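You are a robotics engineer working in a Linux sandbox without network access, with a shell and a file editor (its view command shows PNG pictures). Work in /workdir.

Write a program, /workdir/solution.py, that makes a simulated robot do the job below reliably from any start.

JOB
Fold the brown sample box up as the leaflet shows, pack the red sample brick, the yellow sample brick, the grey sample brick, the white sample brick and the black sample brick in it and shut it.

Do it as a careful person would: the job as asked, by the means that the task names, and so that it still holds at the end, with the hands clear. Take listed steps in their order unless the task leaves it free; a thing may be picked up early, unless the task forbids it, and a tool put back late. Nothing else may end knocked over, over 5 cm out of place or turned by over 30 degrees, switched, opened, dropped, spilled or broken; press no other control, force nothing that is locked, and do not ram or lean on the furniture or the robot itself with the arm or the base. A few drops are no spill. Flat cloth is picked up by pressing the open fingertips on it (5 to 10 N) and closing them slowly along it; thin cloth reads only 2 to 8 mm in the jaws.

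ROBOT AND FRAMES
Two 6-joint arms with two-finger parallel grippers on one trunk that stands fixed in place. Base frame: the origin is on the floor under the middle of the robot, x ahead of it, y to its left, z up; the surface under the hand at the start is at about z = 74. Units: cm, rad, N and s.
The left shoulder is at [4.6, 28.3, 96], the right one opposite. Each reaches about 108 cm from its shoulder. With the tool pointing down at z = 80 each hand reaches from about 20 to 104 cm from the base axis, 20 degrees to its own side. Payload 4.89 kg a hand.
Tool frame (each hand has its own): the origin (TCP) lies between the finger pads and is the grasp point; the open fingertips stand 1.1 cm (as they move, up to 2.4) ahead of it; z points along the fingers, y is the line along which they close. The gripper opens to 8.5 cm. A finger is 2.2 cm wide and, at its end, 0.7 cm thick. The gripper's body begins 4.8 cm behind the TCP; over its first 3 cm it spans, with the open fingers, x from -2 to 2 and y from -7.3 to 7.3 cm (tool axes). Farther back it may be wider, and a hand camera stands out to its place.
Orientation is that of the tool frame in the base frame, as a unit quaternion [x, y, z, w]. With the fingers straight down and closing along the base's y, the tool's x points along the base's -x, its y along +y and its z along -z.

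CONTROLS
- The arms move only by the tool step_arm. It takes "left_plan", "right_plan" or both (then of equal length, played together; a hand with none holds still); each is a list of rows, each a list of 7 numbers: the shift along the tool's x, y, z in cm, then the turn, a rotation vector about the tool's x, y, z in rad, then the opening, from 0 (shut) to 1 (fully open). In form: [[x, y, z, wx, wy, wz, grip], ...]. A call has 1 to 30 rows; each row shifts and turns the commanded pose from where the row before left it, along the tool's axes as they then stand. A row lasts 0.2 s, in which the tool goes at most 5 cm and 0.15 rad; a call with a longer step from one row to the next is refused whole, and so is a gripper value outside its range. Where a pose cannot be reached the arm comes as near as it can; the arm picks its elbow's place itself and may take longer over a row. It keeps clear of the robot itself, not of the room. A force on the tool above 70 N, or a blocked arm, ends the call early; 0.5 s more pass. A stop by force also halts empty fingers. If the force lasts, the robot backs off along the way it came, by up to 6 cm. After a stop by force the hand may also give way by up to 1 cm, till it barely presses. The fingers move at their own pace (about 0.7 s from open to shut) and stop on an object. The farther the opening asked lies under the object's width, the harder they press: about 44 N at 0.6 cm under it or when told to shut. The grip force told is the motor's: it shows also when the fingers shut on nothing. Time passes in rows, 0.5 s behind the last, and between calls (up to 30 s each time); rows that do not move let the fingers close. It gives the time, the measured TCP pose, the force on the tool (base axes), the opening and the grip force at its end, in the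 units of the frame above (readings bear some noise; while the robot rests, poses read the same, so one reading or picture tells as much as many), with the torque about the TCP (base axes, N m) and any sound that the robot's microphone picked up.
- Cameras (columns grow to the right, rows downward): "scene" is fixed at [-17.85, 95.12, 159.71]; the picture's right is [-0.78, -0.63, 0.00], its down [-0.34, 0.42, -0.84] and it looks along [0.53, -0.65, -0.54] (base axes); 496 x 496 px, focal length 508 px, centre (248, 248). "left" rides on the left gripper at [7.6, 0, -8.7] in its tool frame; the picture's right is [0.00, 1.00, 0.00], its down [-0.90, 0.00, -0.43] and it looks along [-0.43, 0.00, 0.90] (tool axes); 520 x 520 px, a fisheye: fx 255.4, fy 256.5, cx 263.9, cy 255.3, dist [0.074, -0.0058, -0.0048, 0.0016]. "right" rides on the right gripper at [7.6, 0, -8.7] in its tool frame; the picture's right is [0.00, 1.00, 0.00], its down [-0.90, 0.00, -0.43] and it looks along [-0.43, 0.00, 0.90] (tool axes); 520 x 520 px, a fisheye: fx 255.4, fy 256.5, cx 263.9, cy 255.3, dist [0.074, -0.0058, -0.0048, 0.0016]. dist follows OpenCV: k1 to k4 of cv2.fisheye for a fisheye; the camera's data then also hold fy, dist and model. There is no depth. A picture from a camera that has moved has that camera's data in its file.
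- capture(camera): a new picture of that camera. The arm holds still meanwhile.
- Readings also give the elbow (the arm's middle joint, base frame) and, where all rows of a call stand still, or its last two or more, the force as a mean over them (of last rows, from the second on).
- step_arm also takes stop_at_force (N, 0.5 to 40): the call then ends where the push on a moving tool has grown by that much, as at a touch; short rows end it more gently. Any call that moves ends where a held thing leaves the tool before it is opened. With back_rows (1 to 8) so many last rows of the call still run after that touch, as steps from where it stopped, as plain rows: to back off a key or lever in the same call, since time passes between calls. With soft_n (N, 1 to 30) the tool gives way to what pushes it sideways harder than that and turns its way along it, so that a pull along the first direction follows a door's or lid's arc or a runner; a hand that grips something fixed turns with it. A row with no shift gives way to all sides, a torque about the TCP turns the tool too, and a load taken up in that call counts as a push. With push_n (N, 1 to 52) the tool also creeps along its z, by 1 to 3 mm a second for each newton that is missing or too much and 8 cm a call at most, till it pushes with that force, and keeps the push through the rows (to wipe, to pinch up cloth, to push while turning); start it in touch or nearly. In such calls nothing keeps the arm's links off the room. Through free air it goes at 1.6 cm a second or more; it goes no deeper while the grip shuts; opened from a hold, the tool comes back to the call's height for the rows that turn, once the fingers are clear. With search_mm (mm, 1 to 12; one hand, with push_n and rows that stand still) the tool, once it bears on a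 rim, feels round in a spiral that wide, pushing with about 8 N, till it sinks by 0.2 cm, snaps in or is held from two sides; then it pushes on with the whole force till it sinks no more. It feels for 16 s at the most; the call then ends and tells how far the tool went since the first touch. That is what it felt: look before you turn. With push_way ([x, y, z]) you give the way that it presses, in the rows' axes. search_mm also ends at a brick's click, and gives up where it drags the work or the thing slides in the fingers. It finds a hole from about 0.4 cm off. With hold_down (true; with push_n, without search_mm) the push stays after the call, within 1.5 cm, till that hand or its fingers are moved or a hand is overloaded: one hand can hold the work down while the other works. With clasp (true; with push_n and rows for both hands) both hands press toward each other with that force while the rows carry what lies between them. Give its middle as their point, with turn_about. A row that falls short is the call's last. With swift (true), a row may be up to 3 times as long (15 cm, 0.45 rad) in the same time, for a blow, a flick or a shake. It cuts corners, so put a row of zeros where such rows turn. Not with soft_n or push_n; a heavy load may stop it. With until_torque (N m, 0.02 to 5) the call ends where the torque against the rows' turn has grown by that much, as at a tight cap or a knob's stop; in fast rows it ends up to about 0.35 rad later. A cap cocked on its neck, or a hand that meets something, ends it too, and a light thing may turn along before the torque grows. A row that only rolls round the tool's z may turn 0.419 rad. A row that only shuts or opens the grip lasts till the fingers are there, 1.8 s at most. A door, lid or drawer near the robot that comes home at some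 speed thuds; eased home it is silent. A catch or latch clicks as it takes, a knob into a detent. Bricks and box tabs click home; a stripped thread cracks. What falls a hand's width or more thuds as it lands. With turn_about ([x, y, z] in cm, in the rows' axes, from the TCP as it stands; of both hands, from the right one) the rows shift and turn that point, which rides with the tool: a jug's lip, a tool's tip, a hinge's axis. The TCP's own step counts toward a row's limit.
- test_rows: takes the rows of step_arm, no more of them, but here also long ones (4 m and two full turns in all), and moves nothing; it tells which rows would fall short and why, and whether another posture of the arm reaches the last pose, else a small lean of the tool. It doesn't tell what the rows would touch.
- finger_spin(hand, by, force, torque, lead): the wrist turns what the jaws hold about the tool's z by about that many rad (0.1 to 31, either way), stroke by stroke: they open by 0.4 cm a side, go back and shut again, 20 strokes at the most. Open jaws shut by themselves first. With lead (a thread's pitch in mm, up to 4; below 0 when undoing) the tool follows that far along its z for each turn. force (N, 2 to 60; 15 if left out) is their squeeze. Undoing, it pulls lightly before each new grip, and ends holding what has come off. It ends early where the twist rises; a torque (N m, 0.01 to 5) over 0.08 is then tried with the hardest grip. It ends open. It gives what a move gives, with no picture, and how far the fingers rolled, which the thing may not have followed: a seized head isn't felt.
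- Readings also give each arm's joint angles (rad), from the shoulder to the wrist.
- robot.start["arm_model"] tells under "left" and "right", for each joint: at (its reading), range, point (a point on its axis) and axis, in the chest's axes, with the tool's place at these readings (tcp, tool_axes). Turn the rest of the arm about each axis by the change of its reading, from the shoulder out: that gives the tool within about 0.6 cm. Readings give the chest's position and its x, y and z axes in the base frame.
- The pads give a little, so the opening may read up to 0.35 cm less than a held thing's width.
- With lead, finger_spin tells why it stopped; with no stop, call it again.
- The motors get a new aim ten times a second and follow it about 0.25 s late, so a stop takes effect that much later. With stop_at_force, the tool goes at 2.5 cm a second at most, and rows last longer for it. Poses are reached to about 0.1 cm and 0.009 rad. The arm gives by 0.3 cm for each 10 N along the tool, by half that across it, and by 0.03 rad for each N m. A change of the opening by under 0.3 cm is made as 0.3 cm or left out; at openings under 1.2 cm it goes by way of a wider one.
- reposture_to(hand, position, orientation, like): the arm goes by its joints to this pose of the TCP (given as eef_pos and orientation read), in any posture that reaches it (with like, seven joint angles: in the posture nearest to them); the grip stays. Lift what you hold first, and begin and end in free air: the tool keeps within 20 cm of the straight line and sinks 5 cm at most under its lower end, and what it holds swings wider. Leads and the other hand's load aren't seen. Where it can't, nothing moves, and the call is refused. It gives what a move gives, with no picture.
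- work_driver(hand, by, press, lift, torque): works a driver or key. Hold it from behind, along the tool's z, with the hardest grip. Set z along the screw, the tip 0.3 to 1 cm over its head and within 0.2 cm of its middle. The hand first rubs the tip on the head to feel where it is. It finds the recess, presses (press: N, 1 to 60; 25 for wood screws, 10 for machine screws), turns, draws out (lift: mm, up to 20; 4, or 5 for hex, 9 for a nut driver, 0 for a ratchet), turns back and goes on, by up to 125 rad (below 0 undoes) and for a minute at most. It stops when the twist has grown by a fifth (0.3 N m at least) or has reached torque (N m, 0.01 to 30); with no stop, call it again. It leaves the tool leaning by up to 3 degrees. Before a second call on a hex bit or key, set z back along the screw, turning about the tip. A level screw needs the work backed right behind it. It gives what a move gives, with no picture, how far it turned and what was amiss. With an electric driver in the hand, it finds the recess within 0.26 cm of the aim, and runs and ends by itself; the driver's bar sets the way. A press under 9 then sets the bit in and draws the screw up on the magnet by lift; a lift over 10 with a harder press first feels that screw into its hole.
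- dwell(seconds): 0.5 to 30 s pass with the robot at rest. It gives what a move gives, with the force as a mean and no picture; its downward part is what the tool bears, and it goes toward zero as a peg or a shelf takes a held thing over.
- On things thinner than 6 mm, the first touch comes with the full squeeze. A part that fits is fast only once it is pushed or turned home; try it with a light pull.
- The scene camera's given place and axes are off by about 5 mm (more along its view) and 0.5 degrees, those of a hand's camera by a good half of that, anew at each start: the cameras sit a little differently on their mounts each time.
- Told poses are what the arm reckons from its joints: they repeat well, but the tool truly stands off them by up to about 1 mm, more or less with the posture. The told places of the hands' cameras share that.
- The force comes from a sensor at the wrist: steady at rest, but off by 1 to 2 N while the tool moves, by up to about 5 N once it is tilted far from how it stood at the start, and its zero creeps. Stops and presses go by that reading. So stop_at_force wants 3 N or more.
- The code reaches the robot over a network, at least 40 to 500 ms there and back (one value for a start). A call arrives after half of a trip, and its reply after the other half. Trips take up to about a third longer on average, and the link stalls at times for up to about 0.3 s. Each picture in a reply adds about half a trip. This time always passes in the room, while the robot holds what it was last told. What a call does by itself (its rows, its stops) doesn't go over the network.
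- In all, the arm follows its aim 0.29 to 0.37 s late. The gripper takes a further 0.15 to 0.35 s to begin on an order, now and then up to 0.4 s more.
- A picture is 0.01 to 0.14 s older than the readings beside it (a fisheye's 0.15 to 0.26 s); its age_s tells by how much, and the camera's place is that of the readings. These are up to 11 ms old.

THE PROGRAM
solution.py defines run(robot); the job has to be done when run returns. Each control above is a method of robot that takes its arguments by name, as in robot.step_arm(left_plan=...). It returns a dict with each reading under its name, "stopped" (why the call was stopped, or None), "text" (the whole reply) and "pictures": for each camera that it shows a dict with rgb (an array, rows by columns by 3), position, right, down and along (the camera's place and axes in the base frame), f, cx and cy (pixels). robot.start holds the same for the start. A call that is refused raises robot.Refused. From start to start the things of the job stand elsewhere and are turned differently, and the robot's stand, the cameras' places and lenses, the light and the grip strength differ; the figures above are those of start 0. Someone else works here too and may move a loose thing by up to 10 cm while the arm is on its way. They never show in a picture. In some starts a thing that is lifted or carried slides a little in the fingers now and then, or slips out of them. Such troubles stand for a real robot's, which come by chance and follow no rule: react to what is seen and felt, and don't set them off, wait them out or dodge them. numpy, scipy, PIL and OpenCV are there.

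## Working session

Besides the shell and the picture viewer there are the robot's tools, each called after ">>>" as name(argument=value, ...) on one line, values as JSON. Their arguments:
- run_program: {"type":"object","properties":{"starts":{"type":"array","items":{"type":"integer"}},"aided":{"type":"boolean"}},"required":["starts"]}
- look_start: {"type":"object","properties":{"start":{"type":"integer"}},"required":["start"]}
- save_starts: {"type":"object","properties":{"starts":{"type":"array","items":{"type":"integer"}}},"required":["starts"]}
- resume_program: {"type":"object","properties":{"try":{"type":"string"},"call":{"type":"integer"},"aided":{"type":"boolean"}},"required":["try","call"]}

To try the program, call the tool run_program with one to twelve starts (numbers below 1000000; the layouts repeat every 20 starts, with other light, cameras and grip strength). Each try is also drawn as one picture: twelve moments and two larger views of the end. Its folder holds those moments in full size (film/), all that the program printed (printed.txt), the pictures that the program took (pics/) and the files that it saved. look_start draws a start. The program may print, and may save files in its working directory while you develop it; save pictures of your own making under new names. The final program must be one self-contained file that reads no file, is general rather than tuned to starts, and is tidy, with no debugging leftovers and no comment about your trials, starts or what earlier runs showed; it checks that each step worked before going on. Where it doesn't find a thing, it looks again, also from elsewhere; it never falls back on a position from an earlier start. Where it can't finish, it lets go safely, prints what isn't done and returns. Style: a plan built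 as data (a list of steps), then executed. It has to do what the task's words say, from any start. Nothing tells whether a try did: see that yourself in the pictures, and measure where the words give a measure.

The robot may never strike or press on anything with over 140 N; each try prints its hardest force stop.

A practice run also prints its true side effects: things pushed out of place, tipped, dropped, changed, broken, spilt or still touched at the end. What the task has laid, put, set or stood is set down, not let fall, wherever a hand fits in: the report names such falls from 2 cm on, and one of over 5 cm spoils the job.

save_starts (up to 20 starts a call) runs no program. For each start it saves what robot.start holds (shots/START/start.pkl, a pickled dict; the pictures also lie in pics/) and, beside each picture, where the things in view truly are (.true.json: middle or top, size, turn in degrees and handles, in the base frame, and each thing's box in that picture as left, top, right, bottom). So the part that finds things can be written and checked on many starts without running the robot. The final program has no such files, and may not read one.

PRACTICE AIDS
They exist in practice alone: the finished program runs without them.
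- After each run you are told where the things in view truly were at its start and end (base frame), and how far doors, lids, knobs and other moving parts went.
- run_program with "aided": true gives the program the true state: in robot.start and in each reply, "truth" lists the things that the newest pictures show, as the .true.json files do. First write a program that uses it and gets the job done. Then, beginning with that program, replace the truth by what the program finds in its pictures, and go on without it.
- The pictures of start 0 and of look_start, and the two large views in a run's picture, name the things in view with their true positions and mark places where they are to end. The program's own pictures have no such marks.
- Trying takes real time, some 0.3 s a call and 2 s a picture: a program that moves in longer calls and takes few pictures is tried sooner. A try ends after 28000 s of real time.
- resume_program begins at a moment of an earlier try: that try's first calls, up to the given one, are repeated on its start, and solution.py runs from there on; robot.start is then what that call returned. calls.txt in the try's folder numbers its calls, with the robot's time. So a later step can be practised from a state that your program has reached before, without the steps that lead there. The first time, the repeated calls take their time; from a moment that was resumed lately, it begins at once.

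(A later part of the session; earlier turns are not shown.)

```bash
cd /workdir; cat src/d_skills.py
```

```text
# ------------------------------------------------------------------------------------ skills
# Each skill takes the hands, real or rehearsing, and works in the box's frame. A flip of 1 or -1
# chooses between the two ways round in which the jaws can stand.

MID = CARD / 2
FRONT_WALL_V = -7.07
WALL_HEIGHT = 5.0
ROLL_U = 1.5


def park(hands, hand):
    """Takes a hand out of the way, high up on its own side."""
    side = 1 if hand == 'left' else -1
    goal = pose(vec(44, 40 * side, 34), frame(-Z, V), hands.aims[hand].width)
    if np.linalg.norm(ROOM.to_base(goal.p) - hands.aims[hand].p) > 2:
        hands.reach(hand, goal, ROOM, heights=(24, 34, 12))


def hover(hands, hand, eye, roll, lean=np.eye(3)):
    """Puts a hand's camera at a point over the table, looking down or leaning from there by a rotation."""
    R = lean @ turn(Z, roll) @ frame(-Z, V)
    hands.reach(hand, Pose(eye - R @ LENS, R, hands.aims[hand].width), ROOM)
    hands.grip(hand, hands.aims[hand].width, 2)


def press_floor(hands, hand, spot, away, flip=1):
    """Holds the blank down with shut fingers that lean away from the working hand."""
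    R = turn(cross(Z, away), 20) @ frame(-Z, flip * cross(-Z, away))
    hands.reach(hand, pose(spot + Z * 3, R, 0))
    hands.move(hand, [pose(spot + Z * 0.7, R, 0)])
    hands.press(hand, -22 * Z, 6, hold_down=True)


def leaning_out(hands, side):
    """How far the top of a side wall stands out beyond its foot."""
    return max(0, 4.6 * cos(hands.scene.folds.get(SIDE[side] + ' side', 90)))


def pinch(hands, hand, point, across, width=3.2):
    """Takes hold of a standing wall from above."""
    at = pose(point, frame(-Z, across), width)
    hands.reach(hand, shifted(at, Z * (WALL_HEIGHT + 1 - point[2])))
    if hands.move(hand, [shifted(at, Z * (WALL_HEIGHT - 1.2 - point[2]))], stop_at_force=8):
        raise Trouble('the fingers landed on the wall')
    hands.move(hand, [at] + [opened(at, 0)] * 4)


def pinch_side(hands, hand, side, flip=-1):
    pinch(hands, hand, vec(9.65 * side, 2, 0.8), flip * U, min(7, 2.4 + 2 * leaning_out(hands, side)))


def pinch_front(hands, hand):
    pinch(hands, hand, vec(0, FRONT_WALL_V, 1.2), -V)


def let_go(hands, hand):
    """Opens a pinch and lifts the fingers off the wall."""
    hands.settle(hand)
    hands.grip(hand, 3.2, 3)
    hands.rise(hand, 10)


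def way(start, goal, spin, middle=None):
    """Places from start to goal, turning by spin; the way bends through a middle point if there is one."""
    ends = [(start.x, start.y), middle or ((start.x + goal.x) / 2, (start.y + goal.y) / 2), (goal.x, goal.y)]
    points = np.array([ends[0], ends[1], ends[1], ends[2]], float)
    spins = (0, 0, spin, spin) if middle else (0, spin / 2, spin / 2, spin)
    stops = np.column_stack([points, start.yaw + np.array(spins)])
    return [Place(*stop) for a, b in zip(stops, stops[1:])
            for stop in np.linspace(a, b, int(np.max(np.abs(b - a) / (2.5, 2.5, 7)) + 1.999))[1:]] or [goal]


def carry(hands, hand, places):
    """Takes the pinched box through these places, just clear of the table, and sets it down at the last."""
    held, scene = opened(hands.to_box(hands.measured(hand)), 0), hands.scene
    if min(scene.room_at(place, overhang=0.8) for place in places) < min(0, scene.room_at(scene.box, overhang=0.8)):
        raise Trouble('the box has no free way')
    lifted = shifted(held, 1.3 * Z)
    hands.move(hand, [lifted], step=1)
    hands.settle(hand)
    hands.play({hand: [hands.to_base(lifted, place) for place in places]}, 2.6)
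    scene.box = places[-1]
    hands.move(hand, [held], step=1)


def fold_side(hands, hand, side, v, flip):
    """Pries a side wall off the table by its edge, gets a finger under it and bends it over."""
    name, out, length = SIDE[side] + ' side', side * U, 4.6

    def on_wall(radius, angle, behind=0.0):
        return (vec(9.65 * side, v, MID) + out * (radius * cos(angle) + behind * sin(angle))
                + Z * (radius * sin(angle) - behind * cos(angle)))

    def finger_at(point, lean, width):
        return pose(point, turn(cross(Z, out), lean) @ frame(-Z, flip * out), width, flip)

    def finger():
        aim = hands.aim(hand)
        return tip_of(aim) + aim.R[:, 1] * flip * aim.width / 2

    def find_edge():
        """Feels for the table beside the wall, and slides in until the wall's edge stops the finger."""
        for dig in (0.07, 0.15, 0.25):
            hands.move(hand, [finger_at(edge + 0.7 * out + z * Z, 3, OPEN) for z in (1.5, 0.2)])
            hands.press(hand, -7 * Z, 8)
            table = (hands.felt_tip(hand) + hands.aim(hand).R[:, 1] * flip * OPEN / 2)[2]
            if hands.scene.folds.get(name, 0) >= 6:
                return table
            hands.move(hand, [finger_at(edge + 0.05 * out + (table - dig) * Z, 3, OPEN)], step=0.3)
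            hands.press(hand, -15 * out, 5)
            if (hands.felt_tip(hand) - edge) @ out + OPEN / 2 > -0.6:
                return table
            hands.shift(hand, [1.5 * Z])
        raise Trouble(f'the finger slides over the {name}')

    edge = on_wall(length, 0) * vec(1, 1, 0)
    hands.reach(hand, finger_at(edge + 0.7 * out + 3 * Z, 3, OPEN))
    edge[2] = find_edge()
    if hands.scene.folds.get(name, 0) < 6:
        start = finger() - on_wall(length, 0)
        hands.push(hand, -15 * out, [finger_at(start + on_wall(length, a), 3, OPEN) for a in range(4, 33, 4)])
        hands.settle(hand)
        hands.shift(hand, [1.5 * out])

    edge[2] += 0.15
    hands.move(hand, [finger_at(edge + shift, 12, 5) for shift in (0.8 * out + 1.5 * Z, 0.8 * out, 0)], step=1)
    if hands.scene.folds.get(name, 0) < 30:
        hands.press(hand, -6 * out, 4)
        start = finger() - on_wall(length, 8)
        hands.push(hand, -6 * out,
                   [finger_at(start + on_wall(length, 8 + a), 12 + 0.6 * a, 5) for a in range(4, 37, 4)])
        hands.settle(hand)

    angles = np.linspace(60, 155, 10)
    hands.move(hand, [finger_at(on_wall(3, a, MID), 33.6, 5) for a in angles], step=0.8)
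    hands.wait(6)
    hands.move(hand, [finger_at(on_wall(3, a, MID), 33.6, 5) for a in angles[::-1] + 2], step=0.8)
    hands.scene.folds[name] = 84
    hands.rise(hand, 12)


def fold_ear(hands, hand, side, end, flip=-1):
    """Sweeps an ear (end -1 at the front, 1 at the back) in with one finger and pinches it to the side wall."""
    R, inner = frame(-Z, flip * U), -flip * side

    def behind_ear(angle, lift=0.35):
        """The finger's pad when a corner of the finger bears on the ear and draws its end up off the floor."""
        radius = np.interp(angle, (0, 35, 90, 90.1, 110, 140), (3, 4.4, 4.3, 3, 3, 3.6))
        depth = radius * sin(angle) - MID * cos(angle) - 1.3 * (angle <= 90)
        along = radius * cos(angle) + MID * sin(angle) + 1.1
        return vec(side * (9.65 - depth), end * (7.2 + along), np.interp(angle, (50, 100, 135), (0.8, 0.8 + lift, 1)))

    hands.reach(hand, pose(behind_ear(-10) + side * (0.6 + leaning_out(hands, side)) * U, R, 6, inner))
    unloaded = hands.force(hand)
    for lift in (0.35, 0.8, 1.2):
        hands.move(hand, [pose(behind_ear(a, lift), R, 6, inner) for a in range(0, 121, 10)], step=0.8)
        if np.linalg.norm(hands.force(hand) - unloaded) < 4.5:
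            break
        hands.move(hand, [pose(behind_ear(a), R, 6, inner) for a in range(110, -1, -10)], step=0.8)
    else:
        raise Trouble('the ear sticks')
    for angle, gap in ((135, 0.7), (150, 0.2), (160, 0)):
        point = behind_ear(angle)
        hands.move(hand, [pose(point, R, 9.65 - abs(point[0]) + MID + gap, inner)] * 2, step=0.8)
    hands.wait(5)
    hands.settle(hand)
    apart = pose(vec(10 * side, *point[1:]), R, 4, -inner)
    hands.move(hand, [apart] * 3 + [shifted(apart, 7 * Z)], step=1.2)
    hands.scene.folds[f'{SIDE[side]} {"back" if end > 0 else "front"} ear'] = 93


def roll_front(hands, hand, holder):
    """Stands the front wall up and rolls the inner wall over the ears; the holder pinches the left side wall."""
    def finger_at(u, v, z, lean, width):
        return pose(vec(u, v, z), turn(U, lean) @ frame(-Z, -V), width, -1)

    def rolling(angle, u, lean, width=None):
        """The far finger behind the inner wall when that has turned through this angle."""
        def along(a):
            return vec(-cos(a), sin(a))

        normal = vec(sin(angle), cos(angle))
        point = vec(-7.4, MID) + 8.4 * along(angle) if angle <= 90 else (
            vec(-7.4, 4.875) + 0.65 * along(45 + angle / 2) + 3 * along(angle))
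        point -= normal * (MID + max(0, 0.7 * normal @ vec(cos(lean), sin(lean))))
        return finger_at(u, *point, lean, (point[0] + 7.55) / cos(lean) if width is None else width)

    held = hands.aim(holder)
    hands.reach(hand, finger_at(-6, -21, 10, 42, 0))
    hands.move(holder, [pose(tip_of(held) + 3.2 * Z, turn(U, -4) @ held.R, 0)], step=1)
    hands.move(hand, [finger_at(-6, v, 0.9, 42, 0) for v in (-19.5, -16.4)])
    hands.move(holder, [held], step=1)
    for group in ([(a, -6, 42, 0) for a in (15, 22, 30)],
                  [(38, -6, 40, 1.5), (46, -5.5, 40, 3), (54, -4.5, 40, 4.6), (62, -3.5, 40, 4.6)],
                  [(a, min(ROLL_U, a / 8 - 11.25), 38, 4.6) for a in (70, 78, 86, 90, *range(100, 191, 10))],
                  [(205, ROLL_U, 33)] * 3, [(220, ROLL_U, 27)] * 3):
        hands.move(hand, [rolling(*stage) for stage in group], step=0.8)
    for lean, z in ((18, 2.6), (8, 1.6), (0, 0.55)):
        hands.move(hand, [finger_at(ROLL_U, -7.55 + 3.5 * cos(lean), z, lean, 3.5)] * 2, step=0.8)
    for width in (2.6, 1.9, 1.3, 0.6):
        hands.move(hand, [finger_at(ROLL_U, -7.55 + max(width, 0.9), 0.55, 0, width)] * 3, step=0.8)
    hands.wait(2)
    hands.move(hand, [astride_front(0.6, 1.5)] * 3)
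    hands.scene.folds.update({'front wall': 89, 'wall top': 84, 'inner wall': 95})


def astride_front(z, width):
    return pose(vec(ROLL_U, FRONT_WALL_V, z), frame(-Z, -V), width)


def draw_tabs_down(hands, hand, width=0.6):
    """Squeezes the doubled front wall, which brings the tabs over their slots, and slides down it."""
    hands.move(hand, [astride_front(1.6, 1.5)] + [astride_front(1.6, width)] * 4)
    hands.move(hand, [astride_front(z, width) for z in (1.2, 0.8, 0.5, 0.2, 0, 0, 0, 0.8)], step=0.5)
    hands.move(hand, [astride_front(0.9, 3.2)] * 3 + [astride_front(8, 3.2)])


def seat_front(hands, hand, newtons=22):
    """Presses on top of the front wall to push the tabs home."""
    hands.move(hand, [astride_front(8, 0)] * 3 + [astride_front(WALL_HEIGHT + 0.3, 0)])
    hands.press(hand, -newtons * Z, 8)
    hands.rise(hand, 8)


def lid_frame(back, lid=0.0):
    """The middle of the lid's crease, the way along the lid, and the way that its inner face looks."""
    return (vec(0, 7.4 + 4.75 * cos(back), MID + 4.75 * sin(back)),
            vec(0, cos(back + lid), sin(back + lid)), vec(0, -sin(back + lid), cos(back + lid)))


def raise_back(hands, hand, holder, side):
    """Tips the tray, gets a finger under the lid's wing and stands the back wall up with the lid."""
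    R = turn(V, 45 * side) @ frame(-Z, -U)

    def behind_lid(angle):
        crease, along, inward = lid_frame(angle)
        under = 1 + min(1, angle / 45)
        back = (1.25 + under) * cos(angle) + 1.2 * sin(angle)
        return pose(crease + 8.25 * along - back * inward + side * (13 - under) * U, R, 0)

    held = hands.aim(holder)
    hands.reach(hand, pose(vec(17 * side, 19, 10), R, 0))
    hands.move(holder, [pose(tip_of(held) + 1.9 * Z, turn(U, 9) @ held.R, 0)], step=1)
    hands.move(hand, [pose(vec(u * side, 20, 0.8), R, 0) for u in (16, 12)])
    hands.move(holder, [held], step=1)
    hands.move(hand, [behind_lid(a) for a in (*range(15, 86, 10), 92, 98)], step=1.5)
    hands.wait(3)
    hands.move(hand, [behind_lid(a) for a in (80, 65, 50, 35)] + [shifted(behind_lid(35), 6 * side * U)], step=2.5)
    hands.scene.folds['back wall'] = 38


def move_brick(hands, hand, name, jaws, leeway, place, flip, floor, heights):
    """Takes a brick and sets it down at a place, on a floor this high over the table.

    The jaws close along the direction jaws of the brick's own frame, after opening wider than it by leeway.
    """
    brick = hands.scene.bricks[name]
    span = abs(jaws @ vec(BRICK_LENGTH, brick.width, 0))

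    def spanning(at, across, height, width):
        return opened(pose(vec(at.x, at.y, height + 0.45), frame(-Z, at.axes @ across), span), width)

    low = spanning(brick.place, jaws, 0, span + leeway)
    hands.reach(hand, shifted(low, (brick.height + 0.3) * Z), ROOM, room=0.3)
    if hands.move(hand, [low], place=ROOM, stop_at_force=8):
        raise Trouble(f'the fingers landed on something at the {name} brick')
    hands.grip(hand, span - 1.2)
    if not hands.holds(hand, span):
        raise Trouble(f'the fingers missed the {name} brick')
    del hands.scene.bricks[name]
    low = spanning(place, flip * jaws, floor, span - 1.2)
    hands.reach(hand, shifted(low, 2.6 * Z), ROOM, heights, room=0.3)
    if not hands.holds(hand, span):
        raise Trouble(f'the {name} brick slipped out')
    hands.move(hand, [shifted(low, -0.15 * Z)], place=ROOM, stop_at_force=5)
    hands.grip(hand, span + 1, 3)
    hands.rise(hand, 8)
    hands.scene.bricks[name] = brick._replace(place=place)


class Flange:
    """A wing (side -1 or 1) or the flap (side 0) of the raised lid, and a hand that comes at it aslant."""

    def __init__(self, folds, side, slant):
        crease, along, self.inward = lid_frame(folds['back wall'], folds.get('lid', 0))
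        if side:
            self.hinge, self.out, beside = crease + 9.22 * side * U + 8.6 * along, side * U, along
        else:
            self.hinge, self.out, beside = crease + 13.7 * along, along, U
        self.back = cos(slant) * beside + sin(slant) * self.out
        self.R, self.lead = frame(-self.back, self.inward), 1.1 * cos(slant)

    def clamped(self, angle, width, away=0.0):
        Q = turn(cross(self.out, self.inward), angle)
        return opened(pose(self.hinge + Q @ (2 * self.out + away * self.back), Q @ self.R, 0), width)

    def straddled(self, out, above, width):
        """One finger on either side of the lid, the upper one's corner this far out and above the crease."""
        return pose(self.hinge + (out + self.lead) * self.out + (above - width / 2) * self.inward, self.R, width)


def bend_flange(hands, hand, side, slant, peak):
    """Clamps a wing or the flap and turns it about its crease."""
    flange = Flange(hands.scene.folds, side, slant)
    hands.reach(hand, flange.clamped(0, 7.5, 4), heights=(22, 30), room=0)
    hands.move(hand, [flange.clamped(0, 7.5)] + [flange.clamped(0, 0)] * 4)
    hands.move(hand, [flange.clamped(a, 0) for a in np.linspace(0, peak, 17)[1:]])
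    hands.move(hand, [flange.clamped(a, 0) for a in np.linspace(peak, 75, 8)[1:]])
    hands.move(hand, [flange.clamped(75, 3)] * 3 + [flange.clamped(a, 3, 6) for a in (75, 50, 25)])
    hands.scene.folds[SIDE[side] + ' wing' if side else 'flap'] = 0.65 * (peak - 20)


def crimp_wing(hands, hand, side, slant, width):
    """Squeezes a bent wing down towards the lid, so that it springs back no farther than square."""
    flange = Flange(hands.scene.folds, side, slant)
    hands.reach(hand, shifted(flange.straddled(3.2, 2, 5), 2 * flange.back), heights=(0, 22, 30), room=0)
    hands.move(hand, [flange.straddled(out, above, 5) for out, above in (
        (3.2, 2), (1.7, 2.1), (0.7, 2.5), (0, 2.7), (-0.7, 2.8), (-1.4, 2.8))], step=1.5)
    hands.move(hand, [flange.straddled(*stage) for stage in [(-1.8, 2.9, 3.4)] * 2 + [(-2.3, 2.6, 3), (-2.8, 2.2, 2.6)]]
               + [flange.straddled(out, width - 0.2, width) for out in (-3.3, -3.8, -4.1, -4.1, -4.1)], step=1.5)
    hands.wait(6)
    clear = flange.straddled(3.5, 5, 6.2)
    hands.move(hand, [flange.straddled(-4.1, above, 6.2) for above in (4, 4, 5, 5)]
               + [clear, shifted(clear, 3 * flange.back)], step=1.5)
    hands.scene.folds[SIDE[side] + ' wing'] = 90


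def shut_lid(hands, hand, helper):
    """One hand brings the lid over and down; the helper keeps the box from sliding, then tucks the flap in.

    The lid's slope is its angle over the level: 90 upright, 0 shut.
    """
    span, back = 6.5, hands.scene.folds['back wall']

    def leaning(lean):
        return turn(U, lean) @ frame(-Z, -V)

    def behind_lid(wall, slope, radius, lean, gap=0.0):
        crease, along, inward = lid_frame(wall, 180 - slope - wall)
        jaws = vec(0, -cos(lean), sin(lean))
        point = crease + radius * along - (MID + gap + max(0, 0.7 * jaws @ inward)) * inward
        return pose(point - jaws * span / 2, leaning(-lean), span)

    def astride(slope):
        """One finger on the lid, the other behind the back wall."""
        crease, along, inward = lid_frame(86, 94 - slope)
        heel = vec(0, 7.85, 3.8)
        offset = crease - MID * inward - heel
        toe = offset + along * (np.sqrt((offset @ along) ** 2 - offset @ offset + span ** 2) - offset @ along)
        return pose(heel + toe / 2, leaning(-np.degrees(np.arctan2(toe[2], -toe[1]))), span)

    def tucking(slope, bend):
        """Shut fingers on the flap, above the front wall, when the flap is bent this far."""
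        crease, along, _ = lid_frame(86, 94 - slope)
        crease, hang = crease + 13.7 * along, slope + 90 - bend
        down, outward, jaws = vec(0, -sin(hang), -cos(hang)), vec(0, -cos(hang), sin(hang)), vec(0, cos(55), sin(55))
        radius = min(2.9, (crease[2] - 6.45) / cos(hang)) if hang < 57 else 2.9
        return pose(crease + radius * down + MID * outward + 0.7 * np.clip(4 * jaws @ outward, -1, 1) * jaws,
                    leaning(55), 0)

    def in_front(v, z):
        return pose(vec(0, v, z), leaning(55), 0)

    hands.reach(helper, in_front(-10, 3), heights=(12, 24))
    hands.move(helper, [in_front(-8, 3)])
    first = behind_lid(back - 5, 185 - back, 12, 50, 1)
    hands.reach(hand, shifted(first, 5 * V), heights=(22, 30), room=0)
    hands.move(hand, [first] + [behind_lid(wall, 180 - wall, 12 - 7 * part, 50 + 10 * part) for wall, part in zip(
        np.linspace(back, 90, 8), np.linspace(0, 1, 8))], step=1.5)
    hands.move(hand, [behind_lid(90, *stage) for stage in (
        (80, 5.2, 58), (70, 5.4, 55), (60, 5.6, 52), (50, 5.9, 48), (42, 6.1, 43))], step=1.5)
    hands.move(hand, [astride(slope) for slope in (35, 29, 24)], step=1.5)
    hands.move(helper, [in_front(-11, 4), in_front(-11, tip_of(tucking(22, 45))[2] + 1)]
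               + [tucking(22, bend) for bend in np.linspace(45, 108, 7)], step=1.5)
    for slopes in ((20, 18), (15, 12)):
        hands.move_both({hand: [astride(s) for s in slopes], helper: [tucking(s, 108) for s in slopes]}, 1.5)
    hands.move(helper, [in_front(-10, 6.5)], step=1.5)
    hands.move(hand, [astride(slope) for slope in (9, 6, 3, 1)], step=1.5)
    hands.wait(3)
    hands.move(hand, [shifted(astride(3), lift * Z + 0.3 * min(lift, 2) * V) for lift in (0.3, 0.7, 1.5, 3, 8)], step=1.5)
    hands.scene.folds.update({'back wall': 87, 'lid': 91, 'flap': 88})
```

```bash
cd /workdir; cat src/a_base.py src/b_vision.py
```

```text
"""Fold the sample box up, pack the five sample bricks in it and shut it.

Lengths are in cm, angles in degrees. The box has a frame of its own: the origin lies on the table
under the middle of its floor, U points to its right side wall and V to its lid. PLAN, at the end of
this file, lists the steps; run() executes them and checks each one.
"""
import copy
import itertools
import re
from collections import namedtuple

import cv2
import numpy as np
from scipy.optimize import least_squares
from scipy.spatial import cKDTree
from scipy.spatial.distance import cdist
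from scipy.spatial.transform import Rotation

TABLE = 74.0
CARD = 0.25
U, V, Z = np.eye(3)
HANDS = ('left', 'right')
OTHER = {'left': 'right', 'right': 'left'}
SIDE = {-1: 'left', 1: 'right'}


class Trouble(Exception):
    """Something is not as the step needs it."""


# ---------------------------------------------------------------------------------- geometry

def vec(*values):
    return np.array(values, float)


def unit(v):
    return v / np.linalg.norm(v)


def cross(a, b):
    return vec(a[1] * b[2] - a[2] * b[1], a[2] * b[0] - a[0] * b[2], a[0] * b[1] - a[1] * b[0])


def sin(degrees):
    return np.sin(np.radians(degrees))


def cos(degrees):
    return np.cos(np.radians(degrees))


def wrap(degrees):
    return (degrees + 180) % 360 - 180


def turn(axis, degrees):
    """The rotation matrix about a unit axis."""
    k = np.array([[0, -axis[2], axis[1]], [axis[2], 0, -axis[0]], [-axis[1], axis[0], 0]])
    return np.eye(3) + sin(degrees) * k + (1 - cos(degrees)) * k @ k


def frame(z, y):
    """The tool's axes with the fingers pointing along z and closing along y."""
    return np.column_stack([cross(y, z), y, z])


class Place:
    """A frame that lies on the table."""

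    def __init__(self, x, y, yaw):
        self.x, self.y, self.yaw = float(x), float(y), float(wrap(yaw))
        self.origin, self.axes = vec(x, y, TABLE), turn(Z, yaw)

    def to_base(self, points):
        return self.origin + points @ self.axes.T

    def from_base(self, points):
        return (points - self.origin) @ self.axes

    def distance(self, other):
        return np.hypot(self.x - other.x, self.y - other.y)

    def near(self, other, cm, degrees):
        return self.distance(other) < cm and abs(wrap(self.yaw - other.yaw)) < degrees


ROOM = Place(0, 0, 0)


# ------------------------------------------------------------------------ the box and the bricks

def cut_pattern():
    """The blank's panels: name -> (parent, a point on the crease, outward direction, corners)."""
    def strip(v0, half0, v1, half1):
        return [(-half0, v0), (half0, v0), (half1, v1), (-half1, v1)]

    panels = {
        'floor': (None, (0, 0), U, strip(-7.4, 9.65, 7.4, 9.65)),
        'front wall': ('floor', (0, -7.4), -V, strip(-7.4, 9.78, -12.15, 9.78)),
        'wall top': ('front wall', (0, -12.15), -V, strip(-12.15, 9.35, -12.8, 9.35)),
        'inner wall': ('wall top', (0, -12.8), -V, strip(-12.8, 9.35, -17.33, 9.1)),
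        'back wall': ('floor', (0, 7.4), V, strip(7.4, 9.65, 12.15, 9.65)),
        'lid': ('back wall', (0, 12.15), V, strip(12.15, 9.22, 25.85, 9.22)),
        'flap': ('lid', (0, 25.85), V, strip(25.85, 8.65, 29.6, 7.5)),
    }
    halves = {
        'side': ('floor', (9.65, 0), (1, 0), [(9.65, -7.2), (14.25, -7.2), (14.25, 7.2), (9.65, 7.2)]),
        'front ear': ('{} side', (0, -7.2), (0, -1),
                      [(9.95, -7.2), (14.1, -7.2), (14.1, -11.05), (13.1, -13.05), (9.95, -13.05)]),
        'back ear': ('{} side', (0, 7.2), (0, 1),
                     [(9.95, 7.2), (14.1, 7.2), (14.1, 10.5), (13.1, 12.5), (9.95, 12.5)]),
        'tab': ('inner wall', (0, -17.33), (0, -1), [(3.6, -17.33), (7.1, -17.33), (7.1, -17.67), (3.6, -17.67)]),
        'wing': ('lid', (9.22, 0), (1, 0),
                 [(9.22, 12.7), (9.95, 12.85), (10.8, 13.45), (11.7, 14.7), (13, 17), (13, 23.65), (9.22, 25.1)]),
    }
    for side, name in SIDE.items():
        for part, (parent, (u, v), (du, dv), corners) in halves.items():
            panels[f'{name} {part}'] = (parent.format(name), (side * u, v), vec(side * du, dv, 0),
                                        [(side * a, b) for a, b in corners])
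    return {name: (parent, vec(*crease, CARD / 2), cross(outward, Z),
                   np.array([(u, v, z) for z in (0, CARD) for u, v in corners]))
            for name, (parent, crease, outward, corners) in panels.items()}


PANELS = cut_pattern()


def box_solids(place, folds):
    """The corners of each panel in the base frame, with the creases at these angles."""
    frames, solids = {None: (place.axes, place.origin)}, []
    for name, (parent, crease, axis, corners) in PANELS.items():
        axes, origin = frames[parent]
        if folds.get(name):
            folded = axes @ turn(axis, folds[name])
            axes, origin = folded, origin + (axes - folded) @ crease
        frames[name] = axes, origin
        solids.append(origin + corners @ axes.T)
    return solids


def surface(solids):
    """Points spread over convex solids, for telling how near the hands come."""
    points = []
    for corners in solids:
        rim = np.linspace(corners, np.roll(corners, 1, axis=0), 9).reshape(-1, 3)
        points.append(np.linspace(rim, corners.mean(0), 3, endpoint=False).reshape(-1, 3))
    return np.vstack(points)


BRICKS = ('red', 'yellow', 'grey', 'white', 'black')
BRICK_LENGTH = 6.4
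BRICK_SECTIONS = ((3.0, 1.9), (1.9, 3.0))


class Brick(namedtuple('Brick', 'place width height')):
    """A brick that lies on a face or on a long side; its length runs along its place's U."""

    def corners(self):
        return self.place.to_base(np.array(list(itertools.product(
            (-BRICK_LENGTH / 2, BRICK_LENGTH / 2), (-self.width / 2, self.width / 2), (0, self.height)))))


# ------------------------------------------------------------------------------------ seeing

# Hues are log(red / green) and log(blue / green), less those of the table in the same picture.
GREEN, BROWN, PLAIN, YELLOW, RED, UNSEEN = range(6)
NO_COLOUR = (9, 9, 9)
HUES = np.array([(0, 0), (0.35, -0.12), (0.2, 0.13), (0.39, -0.56), (0.88, -0.14)])


class Grid:
    """Square cells on the table; rows run along the base's x, columns along its y."""

    def __init__(self, middle, half, cell):
        self.low, self.cell = np.asarray(middle[:2], float) - half, cell
        self.shape = tuple(int(2 * h / cell) + 1 for h in np.broadcast_to(half, 2))

    def points(self):
        return self.low + self.cell * np.dstack(np.indices(self.shape))

    def read(self, image, points):
        cells = np.rint((points[..., :2] - self.low) / self.cell).astype(int)
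        cells = np.clip(cells, 0, np.array(self.shape) - 1)
        return image[cells[..., 0], cells[..., 1]]

    def draw(self, solids):
        """The cells that the solids cover."""
        image = np.zeros(self.shape, np.uint8)
        for corners in solids:
            cells = np.rint((corners[:, :2] - self.low)[:, ::-1] / self.cell * 16).astype(np.int32)
            cv2.fillConvexPoly(image, cv2.convexHull(cells), 1, shift=4)
        return image

    def disc(self, radius):
        return cv2.getStructuringElement(cv2.MORPH_ELLIPSE, (2 * round(radius / self.cell) + 1,) * 2)

    def distance_to(self, mask):
        return cv2.distanceTransform((mask == 0).astype(np.uint8), cv2.DIST_L2, 5) * self.cell


class Camera:
    """What is learnt about a hand's camera: how it sits on its mount and how the table looks to it."""

    def __init__(self):
        self.mount = np.zeros(6)
        self.table = None


class View:
    """A hand camera's picture with the robot blotted out, read as if all that it shows lay on the table."""

    def __init__(self, picture, camera, robot_spheres):
        self.picture, self.camera = picture, camera
        logs = np.log(cv2.GaussianBlur(picture['rgb'].astype(np.float32), (0, 0), 0.8) + 4)
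        colours = np.dstack([logs[..., 0] - logs[..., 1], logs[..., 2] - logs[..., 1], logs.mean(2)])
        if camera.table is None:
            rows, columns = colours.shape[:2]
            clear = colours[rows // 16:rows // 2, columns // 5:-columns // 5].reshape(-1, 3)
            table = np.median(clear[clear[:, 0] <= np.percentile(clear[:, 0], 20)], axis=0)
            camera.table = np.median(clear[np.linalg.norm(clear[:, :2] - table[:2], axis=1) < 0.1], axis=0)
        self.colours = colours - camera.table
        eye, axes = self.pose()
        rays = (robot_spheres[:, :3] - eye) @ axes
        sizes = (robot_spheres[:, 3] + 0.4) / np.linalg.norm(rays, axis=1)
        for column, row, angle, size in zip(*self.pixels(rays), sizes):
            if size < 0.5 and angle < 1.5:
                cv2.circle(self.colours, (int(column), int(row)), int(1.25 * picture['f'] * size), NO_COLOUR, -1)

    def pose(self):
        axes = np.column_stack([self.picture[name] for name in ('right', 'down', 'along')])
        return (self.picture['position'] + axes @ self.camera.mount[:3],
                axes @ Rotation.from_rotvec(self.camera.mount[3:], degrees=True).as_matrix())

    def cast(self, points):
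        """Where on the table these points seem to lie."""
        eye = self.pose()[0]
        return eye[:2] + (points[:, :2] - eye[:2]) * (eye[2] - TABLE) / np.maximum(eye[2] - points[:, 2:], 1)

    def rays(self, spots):
        eye, axes = self.pose()
        return (np.insert(spots, 2, TABLE, axis=-1) - eye) @ axes

    def spots(self, rays):
        eye, axes = self.pose()
        return self.cast(eye + rays @ axes.T)

    def pixels(self, rays):
        """The columns and rows of rays in the camera's axes, and their angles in radians off its axis."""
        lens, across = self.picture, np.hypot(rays[..., 0], rays[..., 1]) + 1e-9
        angle = np.arctan2(across, rays[..., 2])
        scale = angle * np.polyval([*lens['dist'][::-1], 1], angle ** 2) / across
        return lens['cx'] + lens['f'] * scale * rays[..., 0], lens['cy'] + lens['fy'] * scale * rays[..., 1], angle

    def read(self, spots):
        """The colours and their kinds at a two-dimensional array of spots on the table."""
        column, row, angle = np.float32(self.pixels(self.rays(spots)))
        colours = cv2.remap(self.colours, column, row, cv2.INTER_LINEAR, borderValue=NO_COLOUR)
        misfit = np.linalg.norm(colours[..., None, :2] - HUES, axis=-1)
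        kinds = misfit.argmin(-1)
        kinds[(kinds == GREEN) & (misfit[..., GREEN] > 0.13)] = UNSEEN
        kinds[np.isin(kinds, (GREEN, BROWN)) & (colours[..., 2] < -1.5)] = UNSEEN
        kinds[(misfit.min(-1) > 0.35) | (angle > 1.02)] = UNSEEN
        return colours, kinds

    def card_map(self, grid):
        """1 where there is card, -1 where there is bare table, else 0."""
        kinds = self.read(grid.points())[1]
        return (kinds == BROWN).astype(np.float32) - (kinds == GREEN)

    def outline(self, solids, reach):
        """Finds the card's edges against the table within reach of the solids' outline."""
        shadows = [self.cast(corners) for corners in solids]
        corners, first, weights, normals = np.vstack(shadows), 0, [], []
        for shadow in shadows:
            hull = first + cv2.convexHull(shadow.astype(np.float32), returnPoints=False).ravel()
            for a, b in zip(hull, np.roll(hull, -1)):
                along = corners[b] - corners[a]
                length = np.linalg.norm(along)
                for part in np.arange(0.4, length - 0.3, 0.5):
                    weights.append((a, b, part / length))
                    normals.append(vec(along[1], -along[0]) / length)
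            first += len(shadow)
        weights, normals = np.array(weights), np.array(normals)
        spots = between(corners, weights)
        grid = Grid(corners.mean(0), np.ptp(corners, axis=0) + 2, 0.1)
        covered = grid.draw(shadows)
        outer = (grid.read(covered, spots + 0.25 * normals) | grid.read(covered, spots + 0.7 * normals)) == 0
        weights, normals, spots = weights[outer], normals[outer], spots[outer]

        offsets = np.arange(-reach - 0.4, reach + 0.41, 0.04)
        colours, kinds = self.read(spots[:, None] + offsets[:, None] * normals[:, None])
        brown = colours[..., 0] - colours[..., 1]
        fall = cv2.filter2D(brown, -1, np.float32([[1] * 6 + [0] + [-1] * 6]) / 6)[:, 10:-10]
        fall[(kinds[:, :-20] != BROWN) | (kinds[:, 20:] != GREEN)] = 0
        found = fall.max(1) > 0.12
        sharp = np.maximum(fall - 0.8 * fall.max(1, keepdims=True), 0)[found]
        edges = spots[found] + normals[found] * (sharp @ offsets[10:-10] / sharp.sum(1))[:, None]
        return weights[found], normals[found], self.rays(edges)


def between(corners, weights):
    a, b, part = weights[:, 0].astype(int), weights[:, 1].astype(int), weights[:, 2:]
    return corners[a] * (1 - part) + corners[b] * part


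def search_box(views, folds, guess, radius, yaws):
    """The place within a radius of the guess where the box's outline suits the views best."""
    grid, best = Grid(guess.origin, radius + 40, 0.5), (-np.inf, guess)
    patch = Grid(guess.origin, 40, 0.5)
    seen = np.clip(sum(view.card_map(grid) for view in views), -1, 1)
    for yaw in yaws:
        shape = patch.draw([views[0].cast(s) for s in box_solids(Place(guess.x, guess.y, yaw), folds)])
        template = 2 * shape.astype(np.float32) - cv2.dilate(shape, patch.disc(2.5))
        scores = cv2.matchTemplate(seen, template, cv2.TM_CCORR)
        row, column = np.unravel_index(scores.argmax(), scores.shape)
        if scores.max() > best[0]:
            best = scores.max(), Place(guess.x - radius + 0.5 * row, guess.y - radius + 0.5 * column, yaw)
    return best[1]


def search_fold(view, place, folds, name, angles):
    """The one of these angles of a crease that suits the view best."""
    grid = Grid(place.origin, 50, 0.2)
    seen = view.card_map(grid)
    scores = [(seen * grid.draw([view.cast(s) for s in box_solids(place, {**folds, name: angle})])).sum()
              - 2 * abs(angle - folds.get(name, 0)) for angle in angles]
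    return float(angles[int(np.argmax(scores))])


def fit_box(views, place, folds, doubts, cameras=()):
    """Fits the box's place, the creases in doubt (name -> degrees) and the cameras' mounts to the views.

    Gives the place, the folds, and how many cm of the outline agree with them.
    """
    names = list(doubts)
    start = np.concatenate([[place.x, place.y, place.yaw], [folds.get(n, 0) for n in names]]
                           + [camera.mount for camera in cameras])
    expected = np.concatenate([start[:3 + len(names)], np.zeros(6 * len(cameras))])
    spread = np.array([3, 3, 10] + [doubts[n] for n in names] + [0.3] * 6 * len(cameras))

    def unpack(values):
        for camera, mount in zip(cameras, values[3 + len(names):].reshape(-1, 6)):
            camera.mount = mount
        return Place(*values[:3]), {**folds, **dict(zip(names, map(float, values[3:])))}

    def gaps(values):
        corners = np.vstack(box_solids(*unpack(values)))
        return np.concatenate([((view.spots(rays) - between(view.cast(corners), weights)) * normals).sum(1)
                               for view, (weights, normals, rays) in zip(views, edges)])

    values = start
    for reach in (1.6, 0.9, 0.5, 0.3):
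        edges = [view.outline(box_solids(*unpack(values)), reach) for view in views]
        values = least_squares(lambda x: np.concatenate([gaps(x), 0.1 * (x - expected) / spread]), values,
                               loss='soft_l1', f_scale=reach / 4, x_scale=spread, max_nfev=12).x
    agreeing = 0.5 * np.sum(np.abs(gaps(values)) < 0.2)
    return (*unpack(values), agreeing)


def misfit(view, solids, ground):
    """The area in square cm in which the view shows table within the solids' outline, or card beside it."""
    grid = Grid(solids[0].mean(0), 50, 0.2)
    seen, shape = view.card_map(grid), grid.draw([view.cast(corners) for corners in solids])
    within = cv2.erode(shape, grid.disc(0.4))
    beside = cv2.dilate(shape, grid.disc(5)) - cv2.dilate(shape, grid.disc(0.4))
    wrong = (within & (seen < 0)) | (beside & (seen > 0) & (ground.inside(grid.points()) > 2))
    return cv2.morphologyEx(wrong, cv2.MORPH_OPEN, grid.disc(0.4)).sum() * grid.cell ** 2


def brick_name(kind, lightness):
    if kind == PLAIN:
        return 'white' if lightness > 0.33 else 'grey' if lightness > -0.3 else 'black'
    return 'red' if kind == RED else 'yellow'


def find_bricks(view):
    """The bricks that lie by themselves under the camera: (how well it is seen, name, brick) for each."""
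    eye = view.pose()[0]
    grid, found = Grid(eye, 1.1 * (eye[2] - TABLE), 0.15), []
    colours, kinds = view.read(grid.points())
    ground = np.isin(kinds, (GREEN, BROWN))
    for kind in (RED, YELLOW, PLAIN):
        mask = cv2.morphologyEx((kinds == kind).astype(np.uint8), cv2.MORPH_CLOSE, grid.disc(0.2))
        mask = cv2.morphologyEx(mask, cv2.MORPH_OPEN, grid.disc(0.3))
        for contour in cv2.findContours(mask, cv2.RETR_LIST, cv2.CHAIN_APPROX_SIMPLE)[0]:
            if not 9 < cv2.contourArea(contour) * grid.cell ** 2 < 70:
                continue
            hull = grid.low + grid.cell * cv2.convexHull(contour)[:, 0, ::-1]
            blob = grid.draw([hull])
            ring = cv2.dilate(blob, grid.disc(1.2)) > cv2.dilate(blob, grid.disc(0.5))
            if ground[ring].mean() < 0.75 or mask[blob > 0].mean() < 0.7:
                continue
            fit, brick = fit_brick(view, hull)
            if fit > 0.72:
                lightness = (np.percentile(colours[blob > 0, 2], 65)
                             - np.median((colours[..., 2] - 0.23 * (kinds == BROWN))[ring & ground]))
                found.append((fit - np.linalg.norm(eye - brick.place.origin) / 200, brick_name(kind, lightness), brick))
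    return found


def fit_brick(view, hull):
    """The brick whose outline overlaps the hull most, and that overlap."""
    def area_and_middle(polygon):
        m = cv2.moments(polygon)
        return m['m00'], vec(m['m10'], m['m01']) / m['m00']

    hull = hull.astype(np.float32)
    area, middle = area_and_middle(hull)

    def attempt(yaw, section):
        centre = middle
        for _ in range(3):
            brick = Brick(Place(*centre, yaw), *section)
            shadow = cv2.convexHull(view.cast(brick.corners()).astype(np.float32))
            size, seen = area_and_middle(shadow)
            centre = centre + 0.92 * (middle - seen)
        shared = cv2.intersectConvexConvex(hull, shadow)[0]
        return shared / (area + size - shared) - 0.03 * (section != BRICK_SECTIONS[0]), brick

    (_, _), (a, b), slant = cv2.minAreaRect(hull)
    yaw = slant if a > b else slant + 90
    return max((attempt(yaw + change, section) for section in BRICK_SECTIONS for change in range(-15, 16)),
               key=lambda result: result[0])


class Ground:
    """Where the table is, and where the leaflet may stand: wherever no bare table was seen."""

    TALL, STEEP = 27.5, 2.8

    def __init__(self, views, solids):
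        self.grid = grid = Grid((60, 0), vec(60, 90), 0.5)
        if views:
            bare = np.any([view.read(grid.points())[1] == GREEN for view in views], axis=0).astype(np.uint8)
            _, labels, stats, _ = cv2.connectedComponentsWithStats(cv2.morphologyEx(bare, cv2.MORPH_OPEN, grid.disc(1.5)))
            bare = (labels > 0) & (stats[labels, cv2.CC_STAT_AREA] > 800)
            table = grid.draw([grid.points()[bare]])
            ahead = cv2.erode(np.maximum.accumulate(table, axis=0), grid.disc(4))
            hidden = (ahead > (bare | grid.draw(solids))).astype(np.uint8)
            blocked = hidden & cv2.dilate(cv2.morphologyEx(hidden, cv2.MORPH_OPEN, grid.disc(5)), grid.disc(2.5))
        else:
            table = np.zeros(grid.shape, np.uint8)
            blocked = grid.points()[..., 0] > 25
        heights = blocked * np.minimum(self.TALL, 1 + self.STEEP * grid.cell * np.cumsum(blocked, axis=0))
        spots, heights = grid.points()[::3, ::3], heights[::3, ::3]
        self.obstacles = cKDTree(np.vstack([[(0, 0, 0)]] + [np.insert(spots[heights > z], 2, TABLE + z, axis=1)
                                                             for z in np.arange(0, self.TALL, 1.5)]))
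        self.to_edge = grid.distance_to(1 - table)

    def inside(self, points):
        """How far the points lie within the table's edge."""
        return self.grid.read(self.to_edge, points)

    def clearance(self, points):
        """How far the points are from all that may stand on the table, up to 20."""
        return np.minimum(self.obstacles.query(points, distance_upper_bound=20)[0] - 1, 20)
```

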